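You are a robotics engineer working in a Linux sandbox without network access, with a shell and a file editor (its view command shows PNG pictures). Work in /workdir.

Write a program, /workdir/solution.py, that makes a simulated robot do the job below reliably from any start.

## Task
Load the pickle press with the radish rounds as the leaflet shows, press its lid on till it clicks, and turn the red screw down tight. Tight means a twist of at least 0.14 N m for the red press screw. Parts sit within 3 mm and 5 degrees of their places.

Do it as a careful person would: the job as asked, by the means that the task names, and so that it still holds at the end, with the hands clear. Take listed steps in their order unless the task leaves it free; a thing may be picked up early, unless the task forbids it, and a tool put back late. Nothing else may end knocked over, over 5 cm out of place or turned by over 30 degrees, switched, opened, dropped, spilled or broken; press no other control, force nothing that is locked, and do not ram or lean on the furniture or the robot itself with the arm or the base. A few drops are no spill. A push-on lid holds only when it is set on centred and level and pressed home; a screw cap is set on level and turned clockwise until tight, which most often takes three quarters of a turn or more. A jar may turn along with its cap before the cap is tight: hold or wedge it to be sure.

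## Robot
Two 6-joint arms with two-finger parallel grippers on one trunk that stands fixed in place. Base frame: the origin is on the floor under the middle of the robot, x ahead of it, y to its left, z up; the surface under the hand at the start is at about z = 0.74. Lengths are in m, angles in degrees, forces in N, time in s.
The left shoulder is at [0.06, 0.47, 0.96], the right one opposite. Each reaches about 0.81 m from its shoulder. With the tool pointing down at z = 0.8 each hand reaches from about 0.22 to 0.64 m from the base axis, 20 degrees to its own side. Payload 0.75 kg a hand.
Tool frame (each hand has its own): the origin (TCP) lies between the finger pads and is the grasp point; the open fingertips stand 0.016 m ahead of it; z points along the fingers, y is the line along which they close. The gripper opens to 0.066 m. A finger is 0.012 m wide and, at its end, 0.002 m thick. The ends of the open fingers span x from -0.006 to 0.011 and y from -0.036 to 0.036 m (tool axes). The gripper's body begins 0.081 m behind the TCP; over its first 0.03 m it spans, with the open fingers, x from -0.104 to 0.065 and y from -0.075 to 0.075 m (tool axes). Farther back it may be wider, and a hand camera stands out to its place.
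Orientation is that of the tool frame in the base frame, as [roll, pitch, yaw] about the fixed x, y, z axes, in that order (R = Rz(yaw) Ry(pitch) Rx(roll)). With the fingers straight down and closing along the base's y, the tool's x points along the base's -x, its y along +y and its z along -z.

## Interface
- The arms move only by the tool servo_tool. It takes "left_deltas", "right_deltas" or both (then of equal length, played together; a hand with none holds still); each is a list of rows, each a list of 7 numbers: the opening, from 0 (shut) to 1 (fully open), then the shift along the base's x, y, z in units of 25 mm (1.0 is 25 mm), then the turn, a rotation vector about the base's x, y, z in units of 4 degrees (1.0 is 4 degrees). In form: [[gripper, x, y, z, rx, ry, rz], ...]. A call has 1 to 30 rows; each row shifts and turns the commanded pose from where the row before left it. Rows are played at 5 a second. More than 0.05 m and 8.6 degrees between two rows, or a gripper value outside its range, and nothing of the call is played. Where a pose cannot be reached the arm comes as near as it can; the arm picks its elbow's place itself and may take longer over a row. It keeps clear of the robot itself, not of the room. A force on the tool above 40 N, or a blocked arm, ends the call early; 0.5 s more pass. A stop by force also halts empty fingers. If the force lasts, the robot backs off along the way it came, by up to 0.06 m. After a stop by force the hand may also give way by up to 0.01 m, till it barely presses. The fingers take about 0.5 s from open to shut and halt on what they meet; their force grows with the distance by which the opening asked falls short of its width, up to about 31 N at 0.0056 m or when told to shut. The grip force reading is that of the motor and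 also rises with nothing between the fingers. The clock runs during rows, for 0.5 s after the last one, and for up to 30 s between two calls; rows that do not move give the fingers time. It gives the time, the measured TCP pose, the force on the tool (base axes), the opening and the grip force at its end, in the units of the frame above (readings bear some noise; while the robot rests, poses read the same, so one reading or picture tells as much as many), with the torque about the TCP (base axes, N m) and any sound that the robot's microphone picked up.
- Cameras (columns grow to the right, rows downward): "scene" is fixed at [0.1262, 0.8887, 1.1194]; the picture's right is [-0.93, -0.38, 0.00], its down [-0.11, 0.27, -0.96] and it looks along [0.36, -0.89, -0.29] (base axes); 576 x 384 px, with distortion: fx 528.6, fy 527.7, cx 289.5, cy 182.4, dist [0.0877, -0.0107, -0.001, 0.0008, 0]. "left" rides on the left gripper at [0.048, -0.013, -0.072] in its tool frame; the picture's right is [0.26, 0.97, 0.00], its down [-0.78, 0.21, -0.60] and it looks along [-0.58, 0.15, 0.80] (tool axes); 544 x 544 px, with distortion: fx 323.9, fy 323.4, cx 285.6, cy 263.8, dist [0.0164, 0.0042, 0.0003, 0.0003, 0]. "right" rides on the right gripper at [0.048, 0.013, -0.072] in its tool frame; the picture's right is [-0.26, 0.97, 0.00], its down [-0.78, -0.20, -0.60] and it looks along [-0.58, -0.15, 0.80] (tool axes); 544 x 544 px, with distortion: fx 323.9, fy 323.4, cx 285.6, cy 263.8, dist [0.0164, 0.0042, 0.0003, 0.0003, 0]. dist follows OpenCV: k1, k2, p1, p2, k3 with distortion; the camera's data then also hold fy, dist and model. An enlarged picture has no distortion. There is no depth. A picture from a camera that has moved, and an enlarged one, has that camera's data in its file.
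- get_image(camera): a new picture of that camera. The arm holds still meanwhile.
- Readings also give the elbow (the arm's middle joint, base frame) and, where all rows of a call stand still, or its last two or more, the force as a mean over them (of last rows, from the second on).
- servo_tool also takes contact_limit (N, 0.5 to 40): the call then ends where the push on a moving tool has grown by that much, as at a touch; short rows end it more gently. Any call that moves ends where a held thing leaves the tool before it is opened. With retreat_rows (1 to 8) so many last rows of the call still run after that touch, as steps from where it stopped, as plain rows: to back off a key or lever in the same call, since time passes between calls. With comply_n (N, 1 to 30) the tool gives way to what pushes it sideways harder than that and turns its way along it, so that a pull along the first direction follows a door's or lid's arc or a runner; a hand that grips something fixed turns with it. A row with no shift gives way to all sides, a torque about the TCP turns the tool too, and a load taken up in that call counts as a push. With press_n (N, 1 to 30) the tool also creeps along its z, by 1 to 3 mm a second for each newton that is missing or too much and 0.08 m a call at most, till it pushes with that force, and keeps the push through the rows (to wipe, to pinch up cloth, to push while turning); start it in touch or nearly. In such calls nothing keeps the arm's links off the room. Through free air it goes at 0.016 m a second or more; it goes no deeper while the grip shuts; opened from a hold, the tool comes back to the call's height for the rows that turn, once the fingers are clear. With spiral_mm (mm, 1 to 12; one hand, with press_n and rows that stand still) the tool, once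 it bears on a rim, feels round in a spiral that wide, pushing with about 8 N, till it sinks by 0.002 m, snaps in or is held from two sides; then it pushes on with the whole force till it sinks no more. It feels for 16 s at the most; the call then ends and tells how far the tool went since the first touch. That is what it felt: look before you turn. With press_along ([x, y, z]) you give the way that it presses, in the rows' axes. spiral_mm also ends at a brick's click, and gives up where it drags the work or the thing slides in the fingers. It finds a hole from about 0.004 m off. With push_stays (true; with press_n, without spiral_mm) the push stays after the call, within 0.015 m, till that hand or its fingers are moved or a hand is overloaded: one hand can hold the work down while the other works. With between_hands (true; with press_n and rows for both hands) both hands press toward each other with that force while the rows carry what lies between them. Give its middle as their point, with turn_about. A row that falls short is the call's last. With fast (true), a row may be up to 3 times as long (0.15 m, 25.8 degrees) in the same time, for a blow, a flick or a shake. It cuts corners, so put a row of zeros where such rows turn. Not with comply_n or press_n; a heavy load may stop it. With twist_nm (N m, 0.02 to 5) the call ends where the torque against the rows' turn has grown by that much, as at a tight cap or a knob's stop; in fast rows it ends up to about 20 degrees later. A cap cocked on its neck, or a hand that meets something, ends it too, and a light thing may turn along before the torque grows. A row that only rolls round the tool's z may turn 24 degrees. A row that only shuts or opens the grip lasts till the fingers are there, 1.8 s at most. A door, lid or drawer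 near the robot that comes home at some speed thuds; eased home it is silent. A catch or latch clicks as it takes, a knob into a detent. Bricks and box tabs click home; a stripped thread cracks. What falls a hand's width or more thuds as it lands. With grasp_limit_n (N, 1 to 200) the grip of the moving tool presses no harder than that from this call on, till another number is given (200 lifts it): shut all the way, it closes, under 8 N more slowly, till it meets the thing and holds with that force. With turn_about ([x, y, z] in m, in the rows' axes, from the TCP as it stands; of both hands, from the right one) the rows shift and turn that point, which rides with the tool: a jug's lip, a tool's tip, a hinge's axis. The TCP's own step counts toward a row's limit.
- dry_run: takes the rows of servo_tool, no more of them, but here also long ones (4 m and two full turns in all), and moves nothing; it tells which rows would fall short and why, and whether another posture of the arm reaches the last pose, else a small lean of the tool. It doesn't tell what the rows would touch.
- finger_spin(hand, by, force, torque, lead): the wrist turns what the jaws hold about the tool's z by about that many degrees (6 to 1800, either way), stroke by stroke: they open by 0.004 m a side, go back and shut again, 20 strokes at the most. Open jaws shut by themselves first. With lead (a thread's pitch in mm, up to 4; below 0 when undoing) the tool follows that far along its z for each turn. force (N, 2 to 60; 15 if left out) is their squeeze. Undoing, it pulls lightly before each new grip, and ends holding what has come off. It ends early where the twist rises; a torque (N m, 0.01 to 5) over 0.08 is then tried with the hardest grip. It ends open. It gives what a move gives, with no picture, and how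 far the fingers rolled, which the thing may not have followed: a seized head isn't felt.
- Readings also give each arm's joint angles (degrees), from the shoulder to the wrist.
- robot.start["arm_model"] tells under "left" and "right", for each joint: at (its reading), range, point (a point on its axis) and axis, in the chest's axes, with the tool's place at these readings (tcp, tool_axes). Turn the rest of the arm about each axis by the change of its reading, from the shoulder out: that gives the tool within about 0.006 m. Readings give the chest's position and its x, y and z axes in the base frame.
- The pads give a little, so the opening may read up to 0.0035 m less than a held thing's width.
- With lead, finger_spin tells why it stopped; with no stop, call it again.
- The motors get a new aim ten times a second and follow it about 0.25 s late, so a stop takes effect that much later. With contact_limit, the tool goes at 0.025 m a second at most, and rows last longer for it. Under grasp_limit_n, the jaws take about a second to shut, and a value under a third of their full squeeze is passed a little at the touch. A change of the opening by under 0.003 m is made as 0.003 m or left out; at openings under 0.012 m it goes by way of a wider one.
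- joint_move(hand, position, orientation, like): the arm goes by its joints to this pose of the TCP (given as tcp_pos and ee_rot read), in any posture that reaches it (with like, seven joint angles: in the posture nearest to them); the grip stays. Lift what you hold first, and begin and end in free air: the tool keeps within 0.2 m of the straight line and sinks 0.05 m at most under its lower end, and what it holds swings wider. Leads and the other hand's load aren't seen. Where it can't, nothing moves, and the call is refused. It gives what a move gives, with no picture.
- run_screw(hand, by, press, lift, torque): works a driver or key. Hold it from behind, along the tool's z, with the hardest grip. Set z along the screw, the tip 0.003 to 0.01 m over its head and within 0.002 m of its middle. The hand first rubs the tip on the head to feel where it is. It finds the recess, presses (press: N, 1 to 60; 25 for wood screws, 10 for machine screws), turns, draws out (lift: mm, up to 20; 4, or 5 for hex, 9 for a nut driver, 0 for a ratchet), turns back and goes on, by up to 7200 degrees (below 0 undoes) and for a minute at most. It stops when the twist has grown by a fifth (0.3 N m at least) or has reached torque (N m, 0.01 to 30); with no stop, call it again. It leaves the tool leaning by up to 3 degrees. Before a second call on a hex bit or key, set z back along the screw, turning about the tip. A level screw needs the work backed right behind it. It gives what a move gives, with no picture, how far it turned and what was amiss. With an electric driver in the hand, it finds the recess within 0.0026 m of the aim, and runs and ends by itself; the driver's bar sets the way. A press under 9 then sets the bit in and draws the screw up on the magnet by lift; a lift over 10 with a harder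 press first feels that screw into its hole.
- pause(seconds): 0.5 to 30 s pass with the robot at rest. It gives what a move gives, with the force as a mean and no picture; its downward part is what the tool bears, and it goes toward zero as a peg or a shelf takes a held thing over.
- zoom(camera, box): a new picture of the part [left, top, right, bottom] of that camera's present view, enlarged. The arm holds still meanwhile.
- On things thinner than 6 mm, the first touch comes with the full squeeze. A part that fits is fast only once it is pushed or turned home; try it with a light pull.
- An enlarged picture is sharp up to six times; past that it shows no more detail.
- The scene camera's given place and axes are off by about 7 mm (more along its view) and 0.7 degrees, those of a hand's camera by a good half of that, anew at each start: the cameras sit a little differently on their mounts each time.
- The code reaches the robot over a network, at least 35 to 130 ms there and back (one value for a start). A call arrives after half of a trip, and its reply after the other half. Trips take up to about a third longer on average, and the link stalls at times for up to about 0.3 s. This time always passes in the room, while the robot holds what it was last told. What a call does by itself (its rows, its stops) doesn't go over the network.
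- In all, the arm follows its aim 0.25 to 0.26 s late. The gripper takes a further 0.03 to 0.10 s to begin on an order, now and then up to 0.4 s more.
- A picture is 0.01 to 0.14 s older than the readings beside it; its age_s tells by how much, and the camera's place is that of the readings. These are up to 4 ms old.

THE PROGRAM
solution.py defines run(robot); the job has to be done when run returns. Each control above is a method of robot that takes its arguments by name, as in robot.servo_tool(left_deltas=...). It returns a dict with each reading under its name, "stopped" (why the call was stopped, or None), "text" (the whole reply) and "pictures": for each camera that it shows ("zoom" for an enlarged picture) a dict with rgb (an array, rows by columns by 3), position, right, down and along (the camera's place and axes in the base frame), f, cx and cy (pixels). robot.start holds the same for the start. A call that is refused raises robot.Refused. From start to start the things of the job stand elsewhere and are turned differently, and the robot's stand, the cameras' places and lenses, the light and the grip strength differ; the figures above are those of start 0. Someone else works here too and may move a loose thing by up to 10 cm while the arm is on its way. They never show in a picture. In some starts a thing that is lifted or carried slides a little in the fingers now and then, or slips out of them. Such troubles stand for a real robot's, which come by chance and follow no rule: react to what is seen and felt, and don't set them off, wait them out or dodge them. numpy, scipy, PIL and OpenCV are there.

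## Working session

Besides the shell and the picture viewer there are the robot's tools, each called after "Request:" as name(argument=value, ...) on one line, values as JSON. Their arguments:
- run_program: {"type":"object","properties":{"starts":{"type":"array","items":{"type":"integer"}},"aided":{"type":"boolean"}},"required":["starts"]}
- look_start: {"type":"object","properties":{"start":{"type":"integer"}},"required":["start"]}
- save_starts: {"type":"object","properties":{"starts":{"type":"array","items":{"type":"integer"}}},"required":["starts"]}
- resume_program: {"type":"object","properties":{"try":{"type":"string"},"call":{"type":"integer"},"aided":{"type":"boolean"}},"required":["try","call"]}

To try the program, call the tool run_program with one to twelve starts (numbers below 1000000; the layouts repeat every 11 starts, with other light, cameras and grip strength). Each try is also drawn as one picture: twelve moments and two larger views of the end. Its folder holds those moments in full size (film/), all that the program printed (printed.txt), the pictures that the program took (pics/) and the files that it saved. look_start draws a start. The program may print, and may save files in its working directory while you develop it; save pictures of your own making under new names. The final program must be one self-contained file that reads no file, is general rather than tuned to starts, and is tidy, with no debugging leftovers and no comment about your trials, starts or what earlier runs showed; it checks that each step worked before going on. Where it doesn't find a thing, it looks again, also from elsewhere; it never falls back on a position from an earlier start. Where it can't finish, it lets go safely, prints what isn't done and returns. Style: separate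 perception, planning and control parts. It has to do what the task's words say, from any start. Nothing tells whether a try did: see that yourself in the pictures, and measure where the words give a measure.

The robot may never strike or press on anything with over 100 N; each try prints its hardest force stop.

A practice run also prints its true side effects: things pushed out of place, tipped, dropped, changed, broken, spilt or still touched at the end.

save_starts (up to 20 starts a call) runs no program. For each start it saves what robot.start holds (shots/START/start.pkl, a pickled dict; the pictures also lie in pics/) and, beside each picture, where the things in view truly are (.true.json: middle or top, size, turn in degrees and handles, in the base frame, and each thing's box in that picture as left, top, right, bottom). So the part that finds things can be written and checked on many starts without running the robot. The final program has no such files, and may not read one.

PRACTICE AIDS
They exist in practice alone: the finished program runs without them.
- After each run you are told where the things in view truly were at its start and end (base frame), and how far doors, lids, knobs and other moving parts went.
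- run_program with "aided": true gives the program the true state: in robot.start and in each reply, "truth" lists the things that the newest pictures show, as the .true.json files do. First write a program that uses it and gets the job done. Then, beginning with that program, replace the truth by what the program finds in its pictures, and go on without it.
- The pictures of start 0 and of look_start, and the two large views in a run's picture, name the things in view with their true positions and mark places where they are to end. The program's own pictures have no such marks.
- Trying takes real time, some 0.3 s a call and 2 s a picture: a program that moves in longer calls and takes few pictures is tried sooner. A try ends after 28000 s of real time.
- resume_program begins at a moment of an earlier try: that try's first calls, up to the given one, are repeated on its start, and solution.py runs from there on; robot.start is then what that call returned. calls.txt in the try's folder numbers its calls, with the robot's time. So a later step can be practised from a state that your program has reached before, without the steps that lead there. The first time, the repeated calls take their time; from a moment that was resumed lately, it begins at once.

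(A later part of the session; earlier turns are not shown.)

```bash
cd /workdir && cat src/c_vision.py src/d_search.py src/e_world.py
```

```text
# ----------------------------------------------------------------------------
# Perception, part 1: fitting a shape to a picture
# ----------------------------------------------------------------------------
# For each colour, the mix of red, green and blue that rises on entering it.
CONTRAST = {"teal": (-1.0, 0.5, 0.5), "yellow": (-0.5, 1.4, -0.9), "white": (-0.2, 0.1, 0.8),
            "clear": (-1.3, 0.0, 1.3), "green": (-0.9, 1.6, -0.7), "pink": (0.5, -1.0, 0.3),
            "red": (0.9, -1.1, 0.0), "dark": (-0.4, -0.4, -0.3), "any": (0.6, 0.6, 0.6)}


class Picture:
    """A picture and its lens. Points are given in the camera's own frame."""

    def __init__(self, data):
        self.rgb = np.asarray(data["rgb"])
        self.smooth = cv2.GaussianBlur(self.rgb.astype(np.float32), (0, 0), 0.9)
        self.size = np.array(self.rgb.shape[1::-1])
        self.focal = np.array([data["f"], data.get("fy", data["f"])], float)
        self.centre = np.array([data["cx"], data["cy"]], float) - 0.5
        self.dist = np.array(data.get("dist", np.zeros(5)), float)
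        axes = np.array([data["right"], data["down"], data["along"]], float).T
        self.stated = pose(data["position"], Rotation.from_matrix(axes).as_matrix())
        self.open = np.pad(np.ones(self.size[::-1] - 12, np.uint8), 6)

    def cover(self, triangles):
        """Mark the pixels behind these triangles, and a rim round them, as not open."""
        for corners in self.project(triangles[(triangles[..., 2] > 0.004).all(1)]):
            corners = np.rint(corners).astype(np.int32)
            cv2.fillConvexPoly(self.open, corners, 0)
            cv2.polylines(self.open, [corners], True, 0, 14)

    def project(self, points):
        flat = np.clip(points[..., :2] / np.maximum(points[..., 2:], 1e-3), -2, 2)
        x, y = flat[..., 0], flat[..., 1]
        k1, k2, p1, p2, k3 = self.dist
        r2 = x * x + y * y
        gain = 1 + r2 * (k1 + r2 * (k2 + r2 * k3))
        bent = np.stack([x * gain + 2 * p1 * x * y + p2 * (r2 + 2 * x * x),
                         y * gain + 2 * p2 * x * y + p1 * (r2 + 2 * y * y)], -1)
        return bent * self.focal + self.centre

    def rays(self, pixels):
        matrix = np.eye(3)
        matrix[[0, 1], [0, 1]], matrix[:2, 2] = self.focal, self.centre
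        flat = cv2.undistortPoints(np.array(pixels, float).reshape(-1, 1, 2), matrix, self.dist)
        return np.c_[flat[:, 0], np.ones(len(flat))]

    def shows(self, points, margin=4):
        pixels = self.project(points)
        return ((points[..., 2] > 0.02) & (pixels > margin).all(-1)
                & (pixels < self.size - 1 - margin).all(-1))

    def colour_at(self, pixels):
        grid = pixels.astype(np.float32).reshape(len(pixels), -1, 2)
        values = cv2.remap(self.smooth, grid, None, cv2.INTER_LINEAR,
                           borderMode=cv2.BORDER_REPLICATE)
        return values.reshape(*pixels.shape[:-1], 3)


def behind(points, triangles, slack=0.4 * MM):
    """Which of the points lie behind a triangle, seen from the origin."""
    if not len(triangles) or not len(points):
        return np.zeros(len(points), bool)
    a, b, c = triangles.transpose(1, 0, 2)
    planes = np.stack([np.cross(b, c), np.cross(c, a), np.cross(a, b)])
    volume = np.einsum("ij,ij->i", a, planes[0])
    solid = np.abs(volume) > 1e-14
    planes = (planes[:, solid] / volume[solid, None]).astype(np.float32)
    nearer = points * (1 - slack / np.linalg.norm(points, axis=1, keepdims=True))
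    weights = planes @ nearer.T.astype(np.float32)
    return ((weights.min(0) >= 0) & (weights.sum(0) > 1)).any(0)


class Outline:
    """The edge points of a shape that a picture should show, if it lies at T."""

    def __init__(self, picture, shape, T, screens):
        self.picture, self.shape, self.T = picture, shape, T
        points = carry(T, shape.points)
        eye = unit(inverse(T)[:3, 3] - shape.points)
        facing = np.c_[(shape.first * eye).sum(1), (shape.second * eye).sum(1)]
        contour = facing.prod(1) < 0
        printed = (shape.kinds == Shape.PRINTED) & (facing[:, 0] > 0.2)
        crease = (facing.min(1) > 0.1) & ((shape.first * shape.second).sum(1) < 0.6)
        index = np.flatnonzero((contour | printed | crease) & picture.shows(points))
        cells = np.round(picture.project(points[index]) / 5).astype(int) @ [1, 1000]
        index = index[np.unique(cells * 2 + contour[index], return_index=True)[1]]

        own = carry(T, shape.triangles)
        index = index[~behind(points[index], own)]
        outward = (shape.first + shape.second)[index]
        outward[printed[index]] = np.cross(shape.tangents[index], UP)[printed[index]]
        across = unit(np.cross(points[index], shape.tangents[index] @ T[:3, :3].T))
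        across *= np.sign((across * (outward @ T[:3, :3].T)).sum(1))[:, None]
        pixel = points[index, 2:] / picture.focal[0]
        keep = ~(behind(points[index] + 3 * pixel * across, screens)
                 | behind(points[index] - 3 * pixel * across, screens))
        index, across, pixel = index[keep], across[keep], pixel[keep]

        self.index, self.points = index, points[index]
        on_itself = behind(3 * (self.points + 1.5 * pixel * across), own)
        self.signed = ((contour[index] & ~on_itself) | printed[index]) & (
            shape.colours[index] != "any")
        self.pixels = picture.project(self.points)
        along = unit(picture.project(self.points + MM * shape.tangents[index] @ T[:3, :3].T)
                     - self.pixels)
        self.normals = along[:, ::-1] * [1, -1]
        self.normals *= np.sign(((picture.project(self.points + pixel * across) - self.pixels)
                                 * self.normals).sum(1))[:, None]
        self.slopes = np.einsum("ni,nij->nj", self.normals, self._slopes(self.points))

        dots = carry(T, shape.dots)
        index = np.flatnonzero(picture.shows(dots, 10))
        for corner in oblong(2.2 * MM, 2.2 * MM):
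            index = index[~behind(carry(T, shape.dots[index] + [*corner, 0]),
                                  np.concatenate([own, screens]))]
        self.dot_index, self.dots = index, dots[index]

    def _slopes(self, points):
        """Pixel motion of the points for a step of the shape's pose."""
        arms = points - self.T[:3, 3]
        motions = [np.tile(axis, (len(points), 1)) for axis in np.eye(3)]
        motions += [np.cross(axis, arms) for axis in np.eye(3)]
        here = self.picture.project(points)
        return np.stack([(self.picture.project(points + 1e-5 * m) - here) / 1e-5
                         for m in motions], -1)

    def edges(self, reach):
        """Strength and exact offset of the picture's edges along each normal."""
        steps = np.arange(-reach - 2, reach + 3)
        line = self.pixels[:, None] + steps[:, None] * self.normals[:, None]
        along = self.normals[:, None, ::-1] * [1, -1]
        profile = sum(self.picture.colour_at(line + k * along) for k in (-1.5, 0, 1.5)) / 3
        change = (profile[:, :-2] - profile[:, 2:]) / 2
        mix = np.array([CONTRAST[c] for c in self.shape.colours[self.index]])
        rise = np.where(self.signed[:, None], np.einsum("nsc,nc->ns", change, mix),
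                        np.linalg.norm(change, axis=2))
        left, middle, right = rise[:, :-2], rise[:, 1:-1], rise[:, 2:]
        peak = (middle >= left) & (middle > right) & (middle > 2.0)
        exact = steps[2:-2] + 0.5 * (right - left) / np.maximum(2 * middle - left - right, 1e-6)
        half = np.where(self.signed, 8.0, 5.0)[:, None]
        return peak * middle ** 2 / (middle ** 2 + half ** 2), np.where(peak, exact, 1e3)

    def dot_offsets(self):
        """Offsets to the dark dots nearest their places, with slopes, as rows."""
        if not len(self.dots):
            return np.zeros(0), np.zeros((0, 6)), self.dot_index
        grid = np.stack(np.meshgrid(*[np.linspace(-7, 7, 43) * MM] * 2), -1).reshape(-1, 2)
        spots = self.dots[:, None] + grid @ self.T[:3, :2].T
        pixels = self.picture.project(spots)
        shade = self.picture.colour_at(pixels).sum(-1).reshape(-1, 43, 43)
        dip = (ndimage.gaussian_filter(shade, (0, 6, 6), mode="nearest")
               - ndimage.gaussian_filter(shade, (0, 3, 3), mode="nearest")).reshape(len(shade), -1)
        best = np.where(np.abs(grid).max(1) < 4.5 * MM, dip, -1).argmax(1)
        spread = np.linalg.norm(grid - grid[best, None], axis=2)
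        shade = shade.reshape(dip.shape)
        rim = np.where((spread > 2.2 * MM) & (spread < 2.8 * MM), shade, np.inf).min(1)
        depth = np.clip(rim[:, None] - shade, 0, None) * (spread < 2.2 * MM)
        good = (depth.max(1) > 12) & (np.abs(grid[best]).max(1) < 4.2 * MM)
        found = (pixels * depth[..., None]).sum(1)[good] / depth.sum(1)[good, None]
        return ((found - self.picture.project(self.dots[good])).ravel(),
                self._slopes(self.dots[good]).reshape(-1, 6), self.dot_index[good])


def search(outline, covariance, rng):
    """The step, among those that the covariance allows, that meets most edges."""
    spread = np.sqrt(np.einsum("ni,ij,nj->n", outline.slopes, covariance, outline.slopes))
    reach = int(np.clip(3 * np.percentile(spread, 90), 5, 90))
    strength = outline.edges(reach)[0] * np.where(outline.signed, 1, 0.3)[:, None]
    root = np.linalg.cholesky(covariance)
    slopes = outline.slopes @ root
    draws = 1.3 * rng.standard_normal((2500, 6))
    draws[0] = 0
    width = max(reach / 14, 1.2)
    for _ in range(5):
        span = np.arange(-int(3 * width), int(3 * width) + 1)
        gain = np.exp(ndimage.grey_dilation(np.log(strength + 1e-4), mode="nearest",
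                                            structure=-(span[None] / width) ** 2 / 2))
        gain[:, [0, -1]] = 0
        where = np.clip(np.rint(draws @ slopes.T).astype(int) + reach, 0, 2 * reach)
        score = gain[np.arange(len(gain)), where].mean(1) - 0.004 * (draws ** 2).sum(1)
        elite = draws[np.argsort(-score)[:25]]
        scatter = np.linalg.inv(4 * np.eye(6) + slopes.T @ slopes / len(slopes) / width ** 2)
        draws = np.concatenate([elite, np.repeat(elite, 25, 0) + rng.standard_normal((625, 6))
                                @ np.linalg.cholesky(scatter).T * 0.6])
        width = max(0.65 * width, 1.0)
    return root @ elite[0]


class Fit:
    """A shape's pose in a camera's frame, as fitted to the picture's edges.

    information and pull are the normal equations of the picture alone at T;
    share is the part of the expected outline that was really found.
    """

    def __init__(self, picture, shape, guess, covariance, screens):
        self.T, self.share, self.count, self.score = guess, 0.0, 0, -np.inf
        outline = Outline(picture, shape, guess, screens)
        self.expected = int(outline.signed.sum()) + 2 * len(outline.dots)
        if self.expected < 8 or len(outline.index) < 4:
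            return
        covariance = covariance + np.diag([1e-8] * 3 + [1e-6] * 3)
        self.T = nudged(guess, search(outline, covariance, np.random.default_rng(0)))
        prior = np.linalg.inv(covariance)
        for widths in ((3.0, 2.2, 1.6), (1.6, 1.2, 1.0), (1.0, 0.9, 0.8)):
            outline = Outline(picture, shape, self.T, screens)
            if len(outline.index) < 4:
                return
            strength, offsets = outline.edges(7)
            dots, dot_slopes, self.dot_index = outline.dot_offsets()
            slopes = np.concatenate([outline.slopes, dot_slopes])
            trust = np.r_[np.where(outline.signed, 1.0, 0.25), np.full(len(dots), 4.0)]
            rows, step = np.arange(len(offsets)), np.zeros(6)
            for width in widths:
                moved = slopes @ step
                match = strength * np.exp(-((offsets - moved[rows, None]) / width) ** 2 / 2)
                best = match.argmax(1)
                measured = np.r_[offsets[rows, best], dots]
                match = np.r_[match[rows, best],
                              1 / (1 + ((dots - moved[len(rows):]) / (2 * width)) ** 4)]
                weighted = slopes.T * (trust * match / 0.6 ** 2)
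                information, pull = weighted @ slopes, weighted @ measured
                step = np.linalg.solve(information + prior, pull - prior @ offset(self.T, guess))
            self.T = nudged(self.T, step)
        self.information, self.pull = information, pull - information @ step
        self.outline, self.match, self.measured = outline, match, measured
        sure = np.r_[outline.signed, np.ones(len(dots), bool)]
        self.expected = int(outline.signed.sum()) + 2 * len(outline.dots)
        self.count = int((match[sure] > 0.25).sum())
        self.share = self.count / max(self.expected, 1)
        if len(outline.dots) >= 5:
            self.share = (match[len(rows):] > 0.25).sum() / (2 * len(outline.dots))
        self.score = (match > 0.25).sum() - 0.6 * len(match)
        self.surprise = offset(self.T, guess) @ prior @ offset(self.T, guess)
# ----------------------------------------------------------------------------
# Perception, part 2: where in a picture a part may be
# ----------------------------------------------------------------------------
CELL = 2 * MM
CELLS = np.stack(np.meshgrid(np.arange(0.12, 0.76, CELL), np.arange(-0.46, 0.46, CELL)), -1)

# The outlines by which a part is spotted: colour, height and polygon, in millimetres.
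MARKS = {"lid": [("teal", 12, oblong(58, 58))],
         "plate": [("yellow", 5, oblong(52.7, 52.7))],
         "rack": [("white", 7, oblong(53, 53))],
         "tub": [("clear", 66, rounded(58, 58, 8)), ("clear", 3, rounded(58, 58, 8))],
         "radish": [("pink", 25, circle(14.4)), ("green", 23, circle(19.6))],
         "screw": [("red", 22, circle(19))]}
# Parts that other things resemble in outline need this much of their own colour.
PURITY = {"lid": ("teal", 0.09), "screw": ("red", 0.2)}


def top_view(picture, camera, height):
    """The picture as it falls on a level plane over the table, and the cells that it shows."""
    points = carry(inverse(camera), np.dstack([CELLS, np.full(CELLS.shape[:2], TABLE + height)]))
    pixels = picture.project(points).astype(np.float32)
    shown = cv2.remap(picture.open, pixels, None, cv2.INTER_NEAREST) > 0
    return picture.colour_at(pixels), shown & (points[..., 2] > 0.02)


def stencil(outline, yaw):
    """Two kernels that hold the inward normals along a turned outline."""
    half = int(np.linalg.norm(outline, axis=1).max() * MM / CELL) + 4
    area = np.zeros((2 * half + 1,) * 2, np.uint8)
    corners = (outline * MM / CELL) @ rz(yaw)[:2, :2].T + half
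    cv2.fillPoly(area, [np.rint(corners * 16).astype(np.int32)], 255, cv2.LINE_AA, 4)
    normals = np.array(np.gradient(area.astype(np.float32)))
    return normals / np.linalg.norm(normals, axis=0).sum()


def spots(picture, camera, kind, level):
    """The likeliest places and turns of such a part at that level, the best first."""
    yaws = [0.0] if kind in ("radish", "screw") else np.arange(-45, 45, 6) * DEG
    scores = np.zeros((len(yaws), *CELLS.shape[:2]), np.float32)
    for colour, height, outline in MARKS[kind]:
        view, shown = top_view(picture, camera, level + height * MM)
        tint = cv2.GaussianBlur(view @ np.float32(CONTRAST[colour]), (0, 0),
                                3.0 if kind == "screw" else 1.3)
        slope = np.array(np.gradient(tint))
        slope *= shown / np.hypot(np.linalg.norm(slope, axis=0), 8.0 if kind == "screw" else 4.0)
        for score, yaw in zip(scores, yaws):
            for field, kernel in zip(slope, stencil(outline, yaw)):
                score += cv2.filter2D(field, -1, kernel, borderType=cv2.BORDER_CONSTANT)
    best = scores.max(0) / len(MARKS[kind])
    rows, columns = np.nonzero((best == ndimage.maximum_filter(best, 15)) & (best > 0.22))
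    order = np.argsort(-best[rows, columns])[:6]
    return [(CELLS[r, c], yaws[scores[:, r, c].argmax()], best[r, c])
            for r, c in zip(rows[order], columns[order])]


def resting_poses(kind, place, yaw, level=0.0):
    """The ways in which a part may lie there, each with its standard deviations."""
    def at(height, rotation):
        return pose([*place, TABLE + level + height * MM], rotation)

    if kind == "screw":
        return [(at(24, rz(turn) @ rx(np.pi / 2)) @ pose([0, 0, -7.6 * MM]),
                 sigmas((6, 6, 4), (4, 4, 12))) for turn in np.arange(0, 360, 30) * DEG]
    if kind == "radish":
        tilts = [np.eye(3)] + [rot([*axis, 0]) for axis in circle(20 * DEG, 6)]
        return [(at(25, tilt) @ pose([0, 0, -22 * MM]), sigmas((4, 4, 4), (6, 6, 0.1)))
                for tilt in tilts]
    return [(at(0, rz(yaw + turn)), sigmas((4, 4, 0.15), (0.08, 0.08, 4)))
            for turn in ((0, np.pi / 2) if kind == "rack" else (0,))]
# ----------------------------------------------------------------------------
# Perception, part 3: the estimate of where everything is
# ----------------------------------------------------------------------------
class World:
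    """A Kalman filter over the parts' poses, the cameras' mounts and the joints' errors.

    Each frame is kept relative to its parent: the room (None), a hand or the
    tub. A hand's frame follows from its joints' readings, their lasting offsets
    and their play, which is new after each move.
    """
    PLAY = np.array([0.07, 0.08, 0.10, 0.12, 0.12, 0.20]) * DEG

    def __init__(self, chains):
        self.chains = chains
        self.value, self.slot, self.parent, self.angles, self.width = {}, {}, {}, {}, {}
        self.covariance = np.zeros((0, 0))
        for hand in HANDS:
            self.angles[hand] = np.zeros(6)
            self.set((hand, "offset"), np.zeros(6), np.full(6, 2.2 * DEG))
            self.set((hand, "play"), np.zeros(6), self.PLAY)

    def set(self, key, value, sigma, parent=None):
        """Start a frame afresh, unrelated to all else."""
        if key not in self.slot:
            self.slot[key] = len(self.covariance) + np.arange(6)
            self.covariance = np.pad(self.covariance, (0, 6))
        slot = self.slot[key]
        self.covariance[slot], self.covariance[:, slot] = 0, 0
        self.covariance[slot, slot] = np.square(sigma)
        self.value[key], self.parent[key] = value, parent

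    def forget(self, name):
        for child in [key for key, parent in self.parent.items() if parent == name]:
            self.forget(child)
        del self.value[name], self.parent[name]

    def parts(self):
        return [name for name in SHAPES if name in self.value]

    def held(self, hand):
        return next((name for name in self.parts() if self.parent[name] == hand), None)

    def error(self, hand):
        """What must be added to a hand's joint readings."""
        return self.value[hand, "offset"] + self.value[hand, "play"]

    def frame(self, name, seen_from=None):
        if seen_from is not None:
            return inverse(self.frame(seen_from)) @ self.frame(name)
        if name in HANDS:
            return self.chains[name].forward(self.angles[name] + self.error(name))
        parent = self.parent[name]
        return self.value[name] if parent is None else self.frame(parent) @ self.value[name]

    def _keys(self, name):
        if name is None:
            return []
        if name in HANDS:
            return [(name, "offset"), (name, "play")]
        return [name] + self._keys(self.parent[name])

    def _stepped(self, key, step):
        value = self.value[key]
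        return value + step if value.ndim == 1 else nudged(value, step)

    def _slopes(self, name, seen_from):
        """How the relative pose changes with the state."""
        here = self.frame(name, seen_from)
        slopes = np.zeros((6, len(self.covariance)))
        for key in set(self._keys(name)) ^ set(self._keys(seen_from)):
            value = self.value[key]
            for column, step in zip(self.slot[key], 1e-6 * np.eye(6)):
                self.value[key] = self._stepped(key, step)
                slopes[:, column] = offset(self.frame(name, seen_from), here) / 1e-6
                self.value[key] = value
        return slopes

    def spread(self, name, seen_from=None):
        """Covariance of the relative pose."""
        slopes = self._slopes(name, seen_from)
        return slopes @ self.covariance @ slopes.T

    def moved(self, hand, angles):
        """Take new joint readings: the farther a joint went, the less its old play counts."""
        kept = np.exp(-np.maximum(np.abs(angles - self.angles[hand]) - 0.03 * DEG, 0) / (3 * DEG))
        slot = self.slot[hand, "play"]
        self.covariance[slot] *= kept[:, None]
        self.covariance[:, slot] *= kept
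        self.covariance[slot, slot] += (1 - kept ** 2) * self.PLAY ** 2
        self.value[hand, "play"] = kept * self.value[hand, "play"]
        self.angles[hand] = angles

    def loosen(self, name, sigma, axes=np.eye(3)):
        """The part may have shifted on its parent by so much along the given axes."""
        root = np.kron(np.eye(2), axes) * sigma
        self.covariance[np.ix_(self.slot[name], self.slot[name])] += root @ root.T

    def attach(self, name, parent):
        """From now on the part moves with that parent."""
        slot, slopes = self.slot[name], self._slopes(name, parent)
        self.value[name], self.parent[name] = self.frame(name, parent), parent
        self.covariance[slot] = slopes @ self.covariance
        self.covariance[:, slot] = self.covariance @ slopes.T

    def measure(self, name, seen_from, T, information, pull=np.zeros(6)):
        """Take in normal equations for the relative pose, set up at T."""
        start, step = dict(self.value), np.zeros(len(self.covariance))
        for _ in range(2):
            slopes = self._slopes(name, seen_from)
            miss = offset(self.frame(name, seen_from), T) - slopes @ step
            cross = self.covariance @ slopes.T
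            gain = cross @ np.linalg.inv(np.eye(6) + information @ slopes @ cross)
            step = gain @ (pull - information @ miss)
            self.value = dict(start)
            self.value = {key: self._stepped(key, step[self.slot[key]]) for key in start}
        self.covariance -= gain @ information @ cross.T
        self.covariance = (self.covariance + self.covariance.T) / 2

    def impose(self, name, seen_from, T, sigma):
        """Take in that the relative pose is T, as far as sigma is finite."""
        self.measure(name, seen_from, T, np.diag(1 / np.square(sigma)))
```

```bash
cd /workdir && cat src/ee_eyes.py src/f_plan.py
```

```text
# ----------------------------------------------------------------------------
# Perception, part 4: looking
# ----------------------------------------------------------------------------
class View:
    """One picture of a hand's camera, and what the world learns from it."""

    def __init__(self, world, hand, picture):
        self.world, self.hand, self.picture = world, hand, picture
        self.camera = camera_of(hand)
        picture.cover(self.hands())

    def hands(self):
        """The grippers' triangles in the camera's frame."""
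        return np.concatenate([carry(self.world.frame(hand, self.camera),
                                     Gripper(self.world.width[hand]).screens(hand != self.hand))
                               for hand in HANDS])

    def screens(self, name):
        """All that may hide the part."""
        return np.concatenate([self.hands()] + [
            carry(self.world.frame(part, self.camera), SHAPES[part].triangles)
            for part in self.world.parts() if part != name])

    def accept(self, name, fit):
        """Take in a fit, but trust it no further than the model's edges are exact."""
        points = fit.outline.points
        middle = points.mean(0)
        distance, radius = np.linalg.norm(middle), np.linalg.norm(points.std(0)) + MM
        edge = 0.08 * MM + 0.25 * distance / self.picture.focal[0]
        root = np.zeros((6, 7))
        root[:3, :3] = edge * np.eye(3)
        root[:3, 6] = 0.8 * edge * middle / radius
        root[3:, 3:6] = edge / radius * np.eye(3)
        damping = np.linalg.inv(np.eye(6) + fit.information @ root @ root.T)
        self.world.measure(name, self.camera, fit.T, damping @ fit.information, damping @ fit.pull)

    def fingers(self):
        """Learn from the fingers how the camera sits on the hand."""
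        fit = Fit(self.picture, Gripper(self.world.width[self.hand]).fingers(),
                  self.world.frame(self.hand, self.camera),
                  self.world.spread(self.hand, self.camera), np.zeros((0, 3, 3)))
        if fit.share > 0.6:
            self.accept(self.hand, fit)
        return fit.share > 0.6

    def fit(self, name, covariance):
        return Fit(self.picture, SHAPES[name], self.world.frame(name, self.camera),
                   covariance, self.screens(name))

    def track(self, name):
        """True if the part is seen, False if it is missed, None if this view can't tell."""
        fit = self.fit(name, self.world.spread(name, self.camera))
        if fit.expected < 16:
            return None
        if fit.share < (0.55 if name == "screw" else 0.66) or fit.surprise > 30:
            return False
        self.accept(name, fit)
        return True

    def retrack(self, name, sigma):
        """Track a part; if it is missed, allow that it has shifted by so much."""
        seen = self.track(name)
        if seen is False:
            before = self.world.covariance.copy()
            self.world.loosen(name, sigma)
            seen = self.track(name)
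            if not seen:
                self.world.covariance = before
        return seen

    def find(self, name, level=0.0):
        """Search the picture for a part whose place is not known."""
        world, kind = self.world, kind_of(name)
        for place, yaw, _ in spots(self.picture, world.frame(self.camera), kind, level):
            if any(np.linalg.norm(world.frame(part)[:2, 3] - place) < 25 * MM
                   for part in world.parts() if kind_of(part) == kind):
                continue
            tries = []
            for T, sigma in resting_poses(kind, place, yaw, level):
                world.set(name, T, sigma)
                ray = unit(world.frame(name, self.camera)[:3, 3])
                information = np.linalg.inv(world.spread(name, self.camera))
                information[:3, :3] += (np.eye(3) - np.outer(ray, ray)) / (8 * MM) ** 2
                tries.append((self.fit(name, np.linalg.inv(information)), T, sigma))
            fit, T, sigma = max(tries, key=lambda t: t[0].score)
            if self.convinced(name, fit):
                world.set(name, T, sigma * [20, 20, 1, 1, 1, 5])
                self.accept(name, fit)
                return True
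            world.forget(name)
        return False

    def convinced(self, name, fit):
        """Whether most of the part is in the open, and has its outline and its colour."""
        if fit.share < 0.8 or fit.count < 20 or fit.surprise > 22:
            return False
        points = carry(fit.T, SHAPES[name].points)
        outline, (colour, least) = fit.outline, PURITY.get(kind_of(name), (None, None))
        if (self.picture.shows(points) & ~behind(points, self.hands())).mean() < 0.7:
            return False
        if colour is None:
            return True
        own = outline.signed & (SHAPES[name].colours[outline.index] == colour)
        rgb = self.picture.colour_at((outline.pixels - 2.5 * outline.normals)[own])
        return own.any() and np.median(rgb @ CONTRAST[colour] / rgb.sum(1)) > least


class Eyes:
    """Takes the pictures."""

    def __init__(self, robot, world):
        self.robot, self.world, self.mounts = robot, world, {}
        for hand in HANDS:
            self.mounts[hand] = (inverse(stated_pose(robot.start, hand))
                                 @ Picture(robot.start["pictures"][hand]).stated)
            world.set(camera_of(hand), self.mounts[hand], sigmas(4.5, 0.35), hand)
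        self.lenses = {hand: Picture(robot.start["pictures"][hand]) for hand in HANDS}

    def view(self, hand, around=None):
        """A new picture, enlarged round a part if one is named."""
        box = None if around is None else self.box(hand, around)
        if box is None:
            picture = Picture(self.robot.get_image(camera=hand)["pictures"][hand])
        else:
            picture = Picture(self.robot.zoom(camera=hand, box=box)["pictures"]["zoom"])
        self.world.moved(hand, self.world.chains[hand].solve(
            picture.stated @ inverse(self.mounts[hand])))
        return View(self.world, hand, picture)

    def box(self, hand, name):
        """The square round a part in the camera's whole picture, if it is worth enlarging."""
        lens = self.lenses[hand]
        pixels = lens.project(carry(self.world.frame(name, camera_of(hand)), SHAPES[name].points))
        half = max(0.55 * np.ptp(pixels, axis=0).max() + 14, 48)
        if half > 0.4 * lens.size.min():
            return None
        middle = np.clip((pixels.min(0) + pixels.max(0)) / 2, half, lens.size - half)
        return [int(v) for v in np.r_[middle - half, middle + half]]
# ----------------------------------------------------------------------------
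# Planning
# ----------------------------------------------------------------------------
# How a part is taken: the fingertips' lowest height on it and its width there (mm), the
# squeeze (N), the gap that a finger leaves on opening (mm), the hand's tilts on it, and the
# turn after which it fits its place again (degrees).
Grip = collections.namedtuple("Grip", "kind height width force gap tilts symmetry")
GRIPS = {grip.kind: grip for grip in (
    Grip("rack", 16.5, 3.7, 30, 8, range(-40, 41, 5), 180),
    Grip("radish", 15.5, 39.3, 5, 1.7, range(-45, 46, 5), 10),
    Grip("plate", 8.5, 27.7, 25, 4, range(-10, 41, 5), 90),
    Grip("lid", 16, 37.9, 30, 4, range(-10, 41, 5), 90),
    Grip("screw", 7.6, 47.7, 25, 6, range(-70, 71, 5), 60),
    Grip("shank", -21, 14, 25, 5, (*range(-130, -69, 5), *range(70, 131, 5)), 60),
    Grip("faces", 7.6, 15.25, 25, 5, (*range(-105, -74, 5), *range(75, 106, 5)), 60))}
HEADINGS = np.arange(0, 360, 10)
STOP_COST = 2.5
Transfer = collections.namedtuple("Transfer", "cost hand grip grasp stop")


def grasps_of(grip):
    """The tool's poses in the part's frame, at heading zero and tilted about the closing line."""
    tilts = np.array(grip.tilts) * DEG
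    R = ry(np.pi - tilts)
    if grip.kind == "faces":
        R = R @ rz(np.pi / 2)
        return pose(grip.height * MM * UP - R @ (Gripper.TIP + 10 * MM * UP), R)
    if grip.kind in ("screw", "shank"):
        return pose(grip.height * MM * UP - R @ (Gripper.TIP - 8 * MM * UP), R)
    heights = grip.height + 4 * np.cos(tilts) + 5 * np.abs(np.sin(tilts))
    return pose(heights[:, None] * MM * UP - R @ (Gripper.TIP - 4 * MM * UP), R)


def headings_of(grip):
    """The cost of each heading: the fingers close on the rack's tall rib, and best on lobes."""
    if grip.kind == "rack":
        return np.where(HEADINGS % 180, np.inf, 0.0)
    return 1.5 * (HEADINGS % 60 != 30) * (grip.kind == "screw")


def heading_of(grasp):
    return np.arctan2(-grasp[0, 1], grasp[1, 1])


def leanings(kind):
    """How a part may be set down, with the cost of each way.

    A radish round may land on one edge, so that the fingers lean away from the tub's wall.
    """
    leans = np.array([0, 9, -9, 13, -13, 16, -16, 19, -19] if kind == "radish" else [0]) * DEG
    return (np.array([pivot(np.array([0, -19 * MM * np.sign(a), 0]), rx(a)) for a in leans]),
            (leans / (14 * DEG)) ** 2)


def path_between(chain, start, end, step=25 * MM, turn=6 * DEG):
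    """Joint angles, row by row, that take the tool along a straight line and ease off."""
    first, last = chain.forward(start), chain.forward(end)
    count = max(np.linalg.norm((last - first)[:3, 3]) / step, np.abs(end - start).max() / turn,
                np.linalg.norm(offset(last, first)[3:]) / turn)
    count = int(np.ceil(1.25 * count + 1e-6))
    shares = np.arange(1, count + 1) / count
    path = []
    for share in shares - 0.25 * np.sin(2 * np.pi * shares) / (2 * np.pi):
        q = start + share * (end - start)
        straight = chain.solve(pose((first + share * (last - first))[:3, 3],
                                    chain.forward(q)[:3, :3]))
        path.append(straight if chain.allows(straight) and np.abs(straight - q).max() < 0.6 else q)
    return path


class Planner:
    """Chooses hands, grasps, viewpoints and routes from what the world knows."""

    def __init__(self, world):
        self.world = world
        self.clutter, self.vacant = np.zeros((0, 3)), []

    def obstacles(self, without=None):
        """Points on all that stands on the table."""
        world = self.world
        return np.concatenate([self.clutter] + [
            carry(world.frame(part), SHAPES[part].points[::2]) for part in world.parts()
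            if part != without and world.parent[part] not in HANDS])

    def clearance(self, tools, width, without):
        """How near the gripper comes to anything at each of these poses."""
        gripper, points = Gripper(width), self.obstacles(without)
        middle = tools[:, :3, 3].mean(0)
        away = np.linalg.norm((points - middle)[:, :2], axis=1)
        points = points[away < np.minimum(0.07 + 3 * (points[:, 2] - TABLE), 0.22)]
        local = (points - tools[:, None, :3, 3]).astype(np.float32) @ tools[:, :3, :3]
        over_tub = inverse(self.world.frame("tub")) @ tools
        hull = gripper.hull @ over_tub[:, :3, :3].transpose(0, 2, 1) + over_tub[:, None, :3, 3]
        walls = np.maximum(INSIDE - np.abs(hull[..., :2]).max(-1), hull[..., 2] - RIM).min(1)
        walls[np.abs(over_tub[:, :2, 3]).max(1) > INSIDE] = np.inf
        return np.min([gripper.distance(local).min(1, initial=1), walls,
                       hull[..., 2].min(1) + 2 * MM], 0)

    def strain(self, hand, tools):
        """What it costs the arm to hold these poses; infinite where it can't."""
        chain = self.world.chains[hand]
        q = chain.solve(tools)
        excess = [(32 * DEG + chain.SHIFT - q[..., 2]) / (14 * DEG),
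                  (np.abs(q[..., 3]) - 50 * DEG) / (60 * DEG), (40 * DEG - q[..., 4]) / (15 * DEG),
                  (q[..., 4] - 100 * DEG) / (15 * DEG), (np.abs(q[..., 5]) - 70 * DEG) / (70 * DEG),
                  np.arccos(np.clip(-tools[..., 2, 2], -1, 1)) / (35 * DEG)]
        return np.where(chain.allows(q), (np.maximum(excess, 0) ** 2).sum(0), np.inf)

    def cost(self, hand, tools, width, without):
        """The cost of coming down to these poses with the gripper that wide."""
        cost = (self.strain(hand, tools) + self.strain(hand, raised(tools, 0.08))) / 2
        valid = np.isfinite(cost)
        if valid.any():
            room = self.clearance(tools[valid], width, without)
            cost[valid] += np.where(room > 1.5 * MM, np.maximum(9 - room / MM, 0) ** 2 / 9, np.inf)
        return cost

    def taking(self, name, grip, place):
        """The cost of gripping the part at that place: by hand, tilt and heading."""
        allowed = np.isfinite(headings_of(grip))
        tools = place @ pose(rotation=rz(HEADINGS[allowed] * DEG)) @ grasps_of(grip)[:, None]
        cost = np.full((len(HANDS), len(grip.tilts), len(HEADINGS)), np.inf)
        cost[..., allowed] = [self.cost(hand, tools, (grip.width + 14) * MM, name)
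                              for hand in HANDS]
        return cost + headings_of(grip)

    def setting(self, hand, name, grip, goal, grasps, headings):
        """The cost of setting it down at the goal, by grasp and heading, and the tool's poses."""
        leans, extra = leanings(grip.kind)
        tools = goal @ pose(rotation=rz(headings))[:, None] @ leans @ grasps[:, None, None]
        cost = self.cost(hand, tools, (grip.width + 2 * grip.gap) * MM, name) + extra
        best = cost.argmin(-1)[..., None, None, None]
        return cost.min(-1), np.take_along_axis(tools, best, 2)[:, :, 0]

    def arriving(self, name, goal):
        """The cost of setting the part down at its goal: by hand, tilt and heading."""
        grip = GRIPS[kind_of(name)]
        return np.array([self.setting(hand, name, grip, goal, grasps_of(grip), HEADINGS * DEG)[0]
                         for hand in HANDS])

    def stops(self, name):
        """The poses in which a part can be put down on the way: where others have been taken."""
        places = [place for place in self.vacant if np.linalg.norm(
            self.obstacles(name)[:, :2] - place, axis=1).min(initial=1) > 45 * MM]
        if name == "screw":
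            return [T for place in places for T, _ in resting_poses(name, place, 0.0)]
        return [pose([*place, TABLE], rz(yaw_of(self.world.frame("tub")))) for place in places]

    def transfer(self, name, arriving):
        """The first leg of the part's best way to its goal, straight or by one stop."""
        def leg(grip, first, second, stop=None):
            period = grip.symmetry // 10
            second = second.reshape(*second.shape[:2], -1, period).min(2)
            total = first + np.tile(second, len(HEADINGS) // period)
            hand, tilt, heading = np.unravel_index(total.argmin(), total.shape)
            grasp = pose(rotation=rz(HEADINGS[heading] * DEG)) @ grasps_of(grip)[tilt]
            return Transfer(total.min(), HANDS[hand], grip, grasp, stop)

        place, last = self.world.frame(name), GRIPS[kind_of(name)]
        best = leg(last, self.taking(name, last, place), arriving)
        if best.cost < STOP_COST:
            return best
        grips = [last] + [GRIPS["shank"], GRIPS["faces"]] * (name == "screw")
        takings = [self.taking(name, grip, place) for grip in grips]
        for stop in self.stops(name):
            rest = STOP_COST + leg(last, self.taking(name, last, stop), arriving).cost
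            for grip, taking in zip(grips, takings):
                if rest + taking.min() < best.cost:
                    first = leg(grip, taking, self.taking(name, grip, stop), stop)
                    best = min(best, first._replace(cost=first.cost + rest), key=lambda t: t.cost)
        return best

    def early_transfer(self):
        """The screw's way to a stop, if the lid on the tub would make it much harder."""
        world, lid = self.world, self.world.value["lid"]
        goal = raised(world.frame("tub"), LEVELS["screw"])
        now = self.transfer("screw", self.arriving("screw", goal))
        world.value["lid"] = raised(world.frame("tub"), LEVELS["lid"])
        later = self.transfer("screw", self.arriving("screw", goal))
        world.value["lid"] = lid
        return now if now.stop is not None and now.cost + 2 < later.cost else None

    def seat(self, hand, name, grip, goal):
        """The part's pose at the goal that suits the way in which it really sits in the hand."""
        grasp = self.world.frame(hand, name)
        heading = heading_of(grasp)
        cost, tools = self.setting(hand, name, grip, goal,
                                   (pose(rotation=rz(-heading)) @ grasp)[None],
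                                   heading + np.arange(0, 360, grip.symmetry) * DEG)
        return tools[0, cost.argmin()] @ inverse(grasp) if np.isfinite(cost.min()) else None

    def next_round(self, rounds, goals):
        """Share the goals out among the rounds, and tell the hardest pair, which goes first."""
        arriving = [self.arriving(rounds[0], goal) for goal in goals]
        costs = np.minimum([[self.transfer(name, a).cost for a in arriving] for name in rounds], 99)
        rows = range(len(rounds))
        best = min(itertools.permutations(rows), key=lambda order: costs[rows, order].sum())
        index = int(costs[rows, best].argmax())
        return index, best[index]

    def knob_grasp(self, hand):
        """The grip from above on two of the knob's lobes that leaves the wrist a long stroke."""
        screw = self.world.frame("screw")
        middle = carry(screw, 11 * MM * UP)
        bearing, roll = self.world.chains[hand].bearing(middle), -130 * DEG
        heading = heading_of(inverse(screw) @ tool_pose(middle, bearing, 0.0, roll))
        return tool_pose(middle, bearing, 0.0, roll + wrap(heading - 30 * DEG, 60 * DEG))

    def pointing(self, point, width, without, tilts=(0,)):
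        """The hand and the pose that best put the fingertips on a point."""
        options = []
        for hand in HANDS:
            bearing = self.world.chains[hand].bearing(point)
            tools = np.array([tool_pose(point, bearing, tilt * DEG, roll * DEG) @ pose(-Gripper.TIP)
                              for tilt in tilts for roll in range(-90, 91, 15)])
            cost = self.cost(hand, tools, width, without) + 0.01 * np.abs(
                self.world.chains[hand].solve(tools)[:, 5])
            options.append((cost.min(), hand, tools[cost.argmin()]))
        cost, hand, tool = min(options, key=lambda option: option[0])
        return (hand, tool) if np.isfinite(cost) else (None, None)

    def viewpoint(self, hand, point, distance, slant, swing=0.0):
        """A pose from which the camera sees the point between the open fingers."""
        eye = self.world.value[camera_of(hand)][:3, 3]
        sight = unit([14 * MM, 0, 0] - eye)
        bearing = self.world.chains[hand].bearing(point) + swing
        tilts = slant - np.arccos(sight[2]) + np.arange(0, 50, 5) * DEG
        R = rz(bearing) @ ry(np.pi - tilts)
        tools = pose(point - R @ (eye + distance * sight), R)
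        return tools[(self.strain(hand, tools) + 0.15 * np.arange(len(tools))).argmin()]

    def load(self, hand):
        """Points on the gripper and on what it holds, in the tool frame."""
        points, name = Gripper(self.world.width[hand]).hull, self.world.held(hand)
        if name is None:
            return points
        return np.r_[points, carry(self.world.frame(name, hand), SHAPES[name].points[::8])]

    def route(self, hand, start, target):
        """Joint angles that go up, over all that stands in the way, and down to the target."""
        chain, load, obstacles = self.world.chains[hand], self.load(hand), self.obstacles()
        first, end = chain.forward(start), chain.solve(target)
        swept = np.concatenate([carry(chain.forward(q), load)
                                for q in [start] + path_between(chain, start, end)])
        below = swept[:, 2] - np.repeat([first[2, 3]] + [
            chain.forward(q)[2, 3] for q in path_between(chain, start, end)], len(load))
        near = cKDTree(swept[:, :2]).query(obstacles[:, :2])[0] < 0.04
        level = obstacles[near, 2].max(initial=TABLE + 0.066) + 0.016 - below.min()
        corners = [start] + [chain.solve(raised(T, level - T[2, 3]))
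                             for T in (first, target) if T[2, 3] < level] + [end]
        return [q for a, b in zip(corners, corners[1:]) for q in path_between(chain, a, b)] or [end]

    def crowds(self, hand, path):
        """Whether the path takes this arm near the other one."""
        def skeleton(side, q):
            T = self.world.chains[side].forward(q)
            return np.r_[carry(T, self.load(side)), self.world.chains[side].forearm(q)]

        far = other(hand)
        tree = cKDTree(skeleton(far, self.world.angles[far] + self.world.error(far)))
        return min(tree.query(skeleton(hand, q))[0].min() for q in path) < 0.11


def funnel(seat, tub, bearing, tilt):
    """Poses that take a square part into the tub's mouth, its near corner first.

    The low corner goes in well clear of the walls and is then drawn against
    them, so that they line the part up before it is levelled.
    """
    corners = oblong(1, 1) @ tub[:3, :2].T
    ahead = corners[(corners @ rz(bearing)[:, 0]).argmax()]
    rim = tub[2, 3] + RIM

    def at(shift, height, share):
        return pose(np.r_[seat[:2, 3], rim + height] + shift * ahead,
                    rot(share * tilt * unit(np.cross(ahead, UP))) @ seat[:3, :3])

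    dip, aside, against = 75 * MM * np.sin(tilt), 3 * MM, -1.3 * MM
    return [at(aside, dip + 8 * MM, 1), at(aside, 1.5 * MM, 1), at(against, 1.5 * MM, 1),
            at(against, -0.6 * dip, 0.5), at(against / 3, -1.2 * dip, 0), raised(seat, -0.5 * MM)]
```

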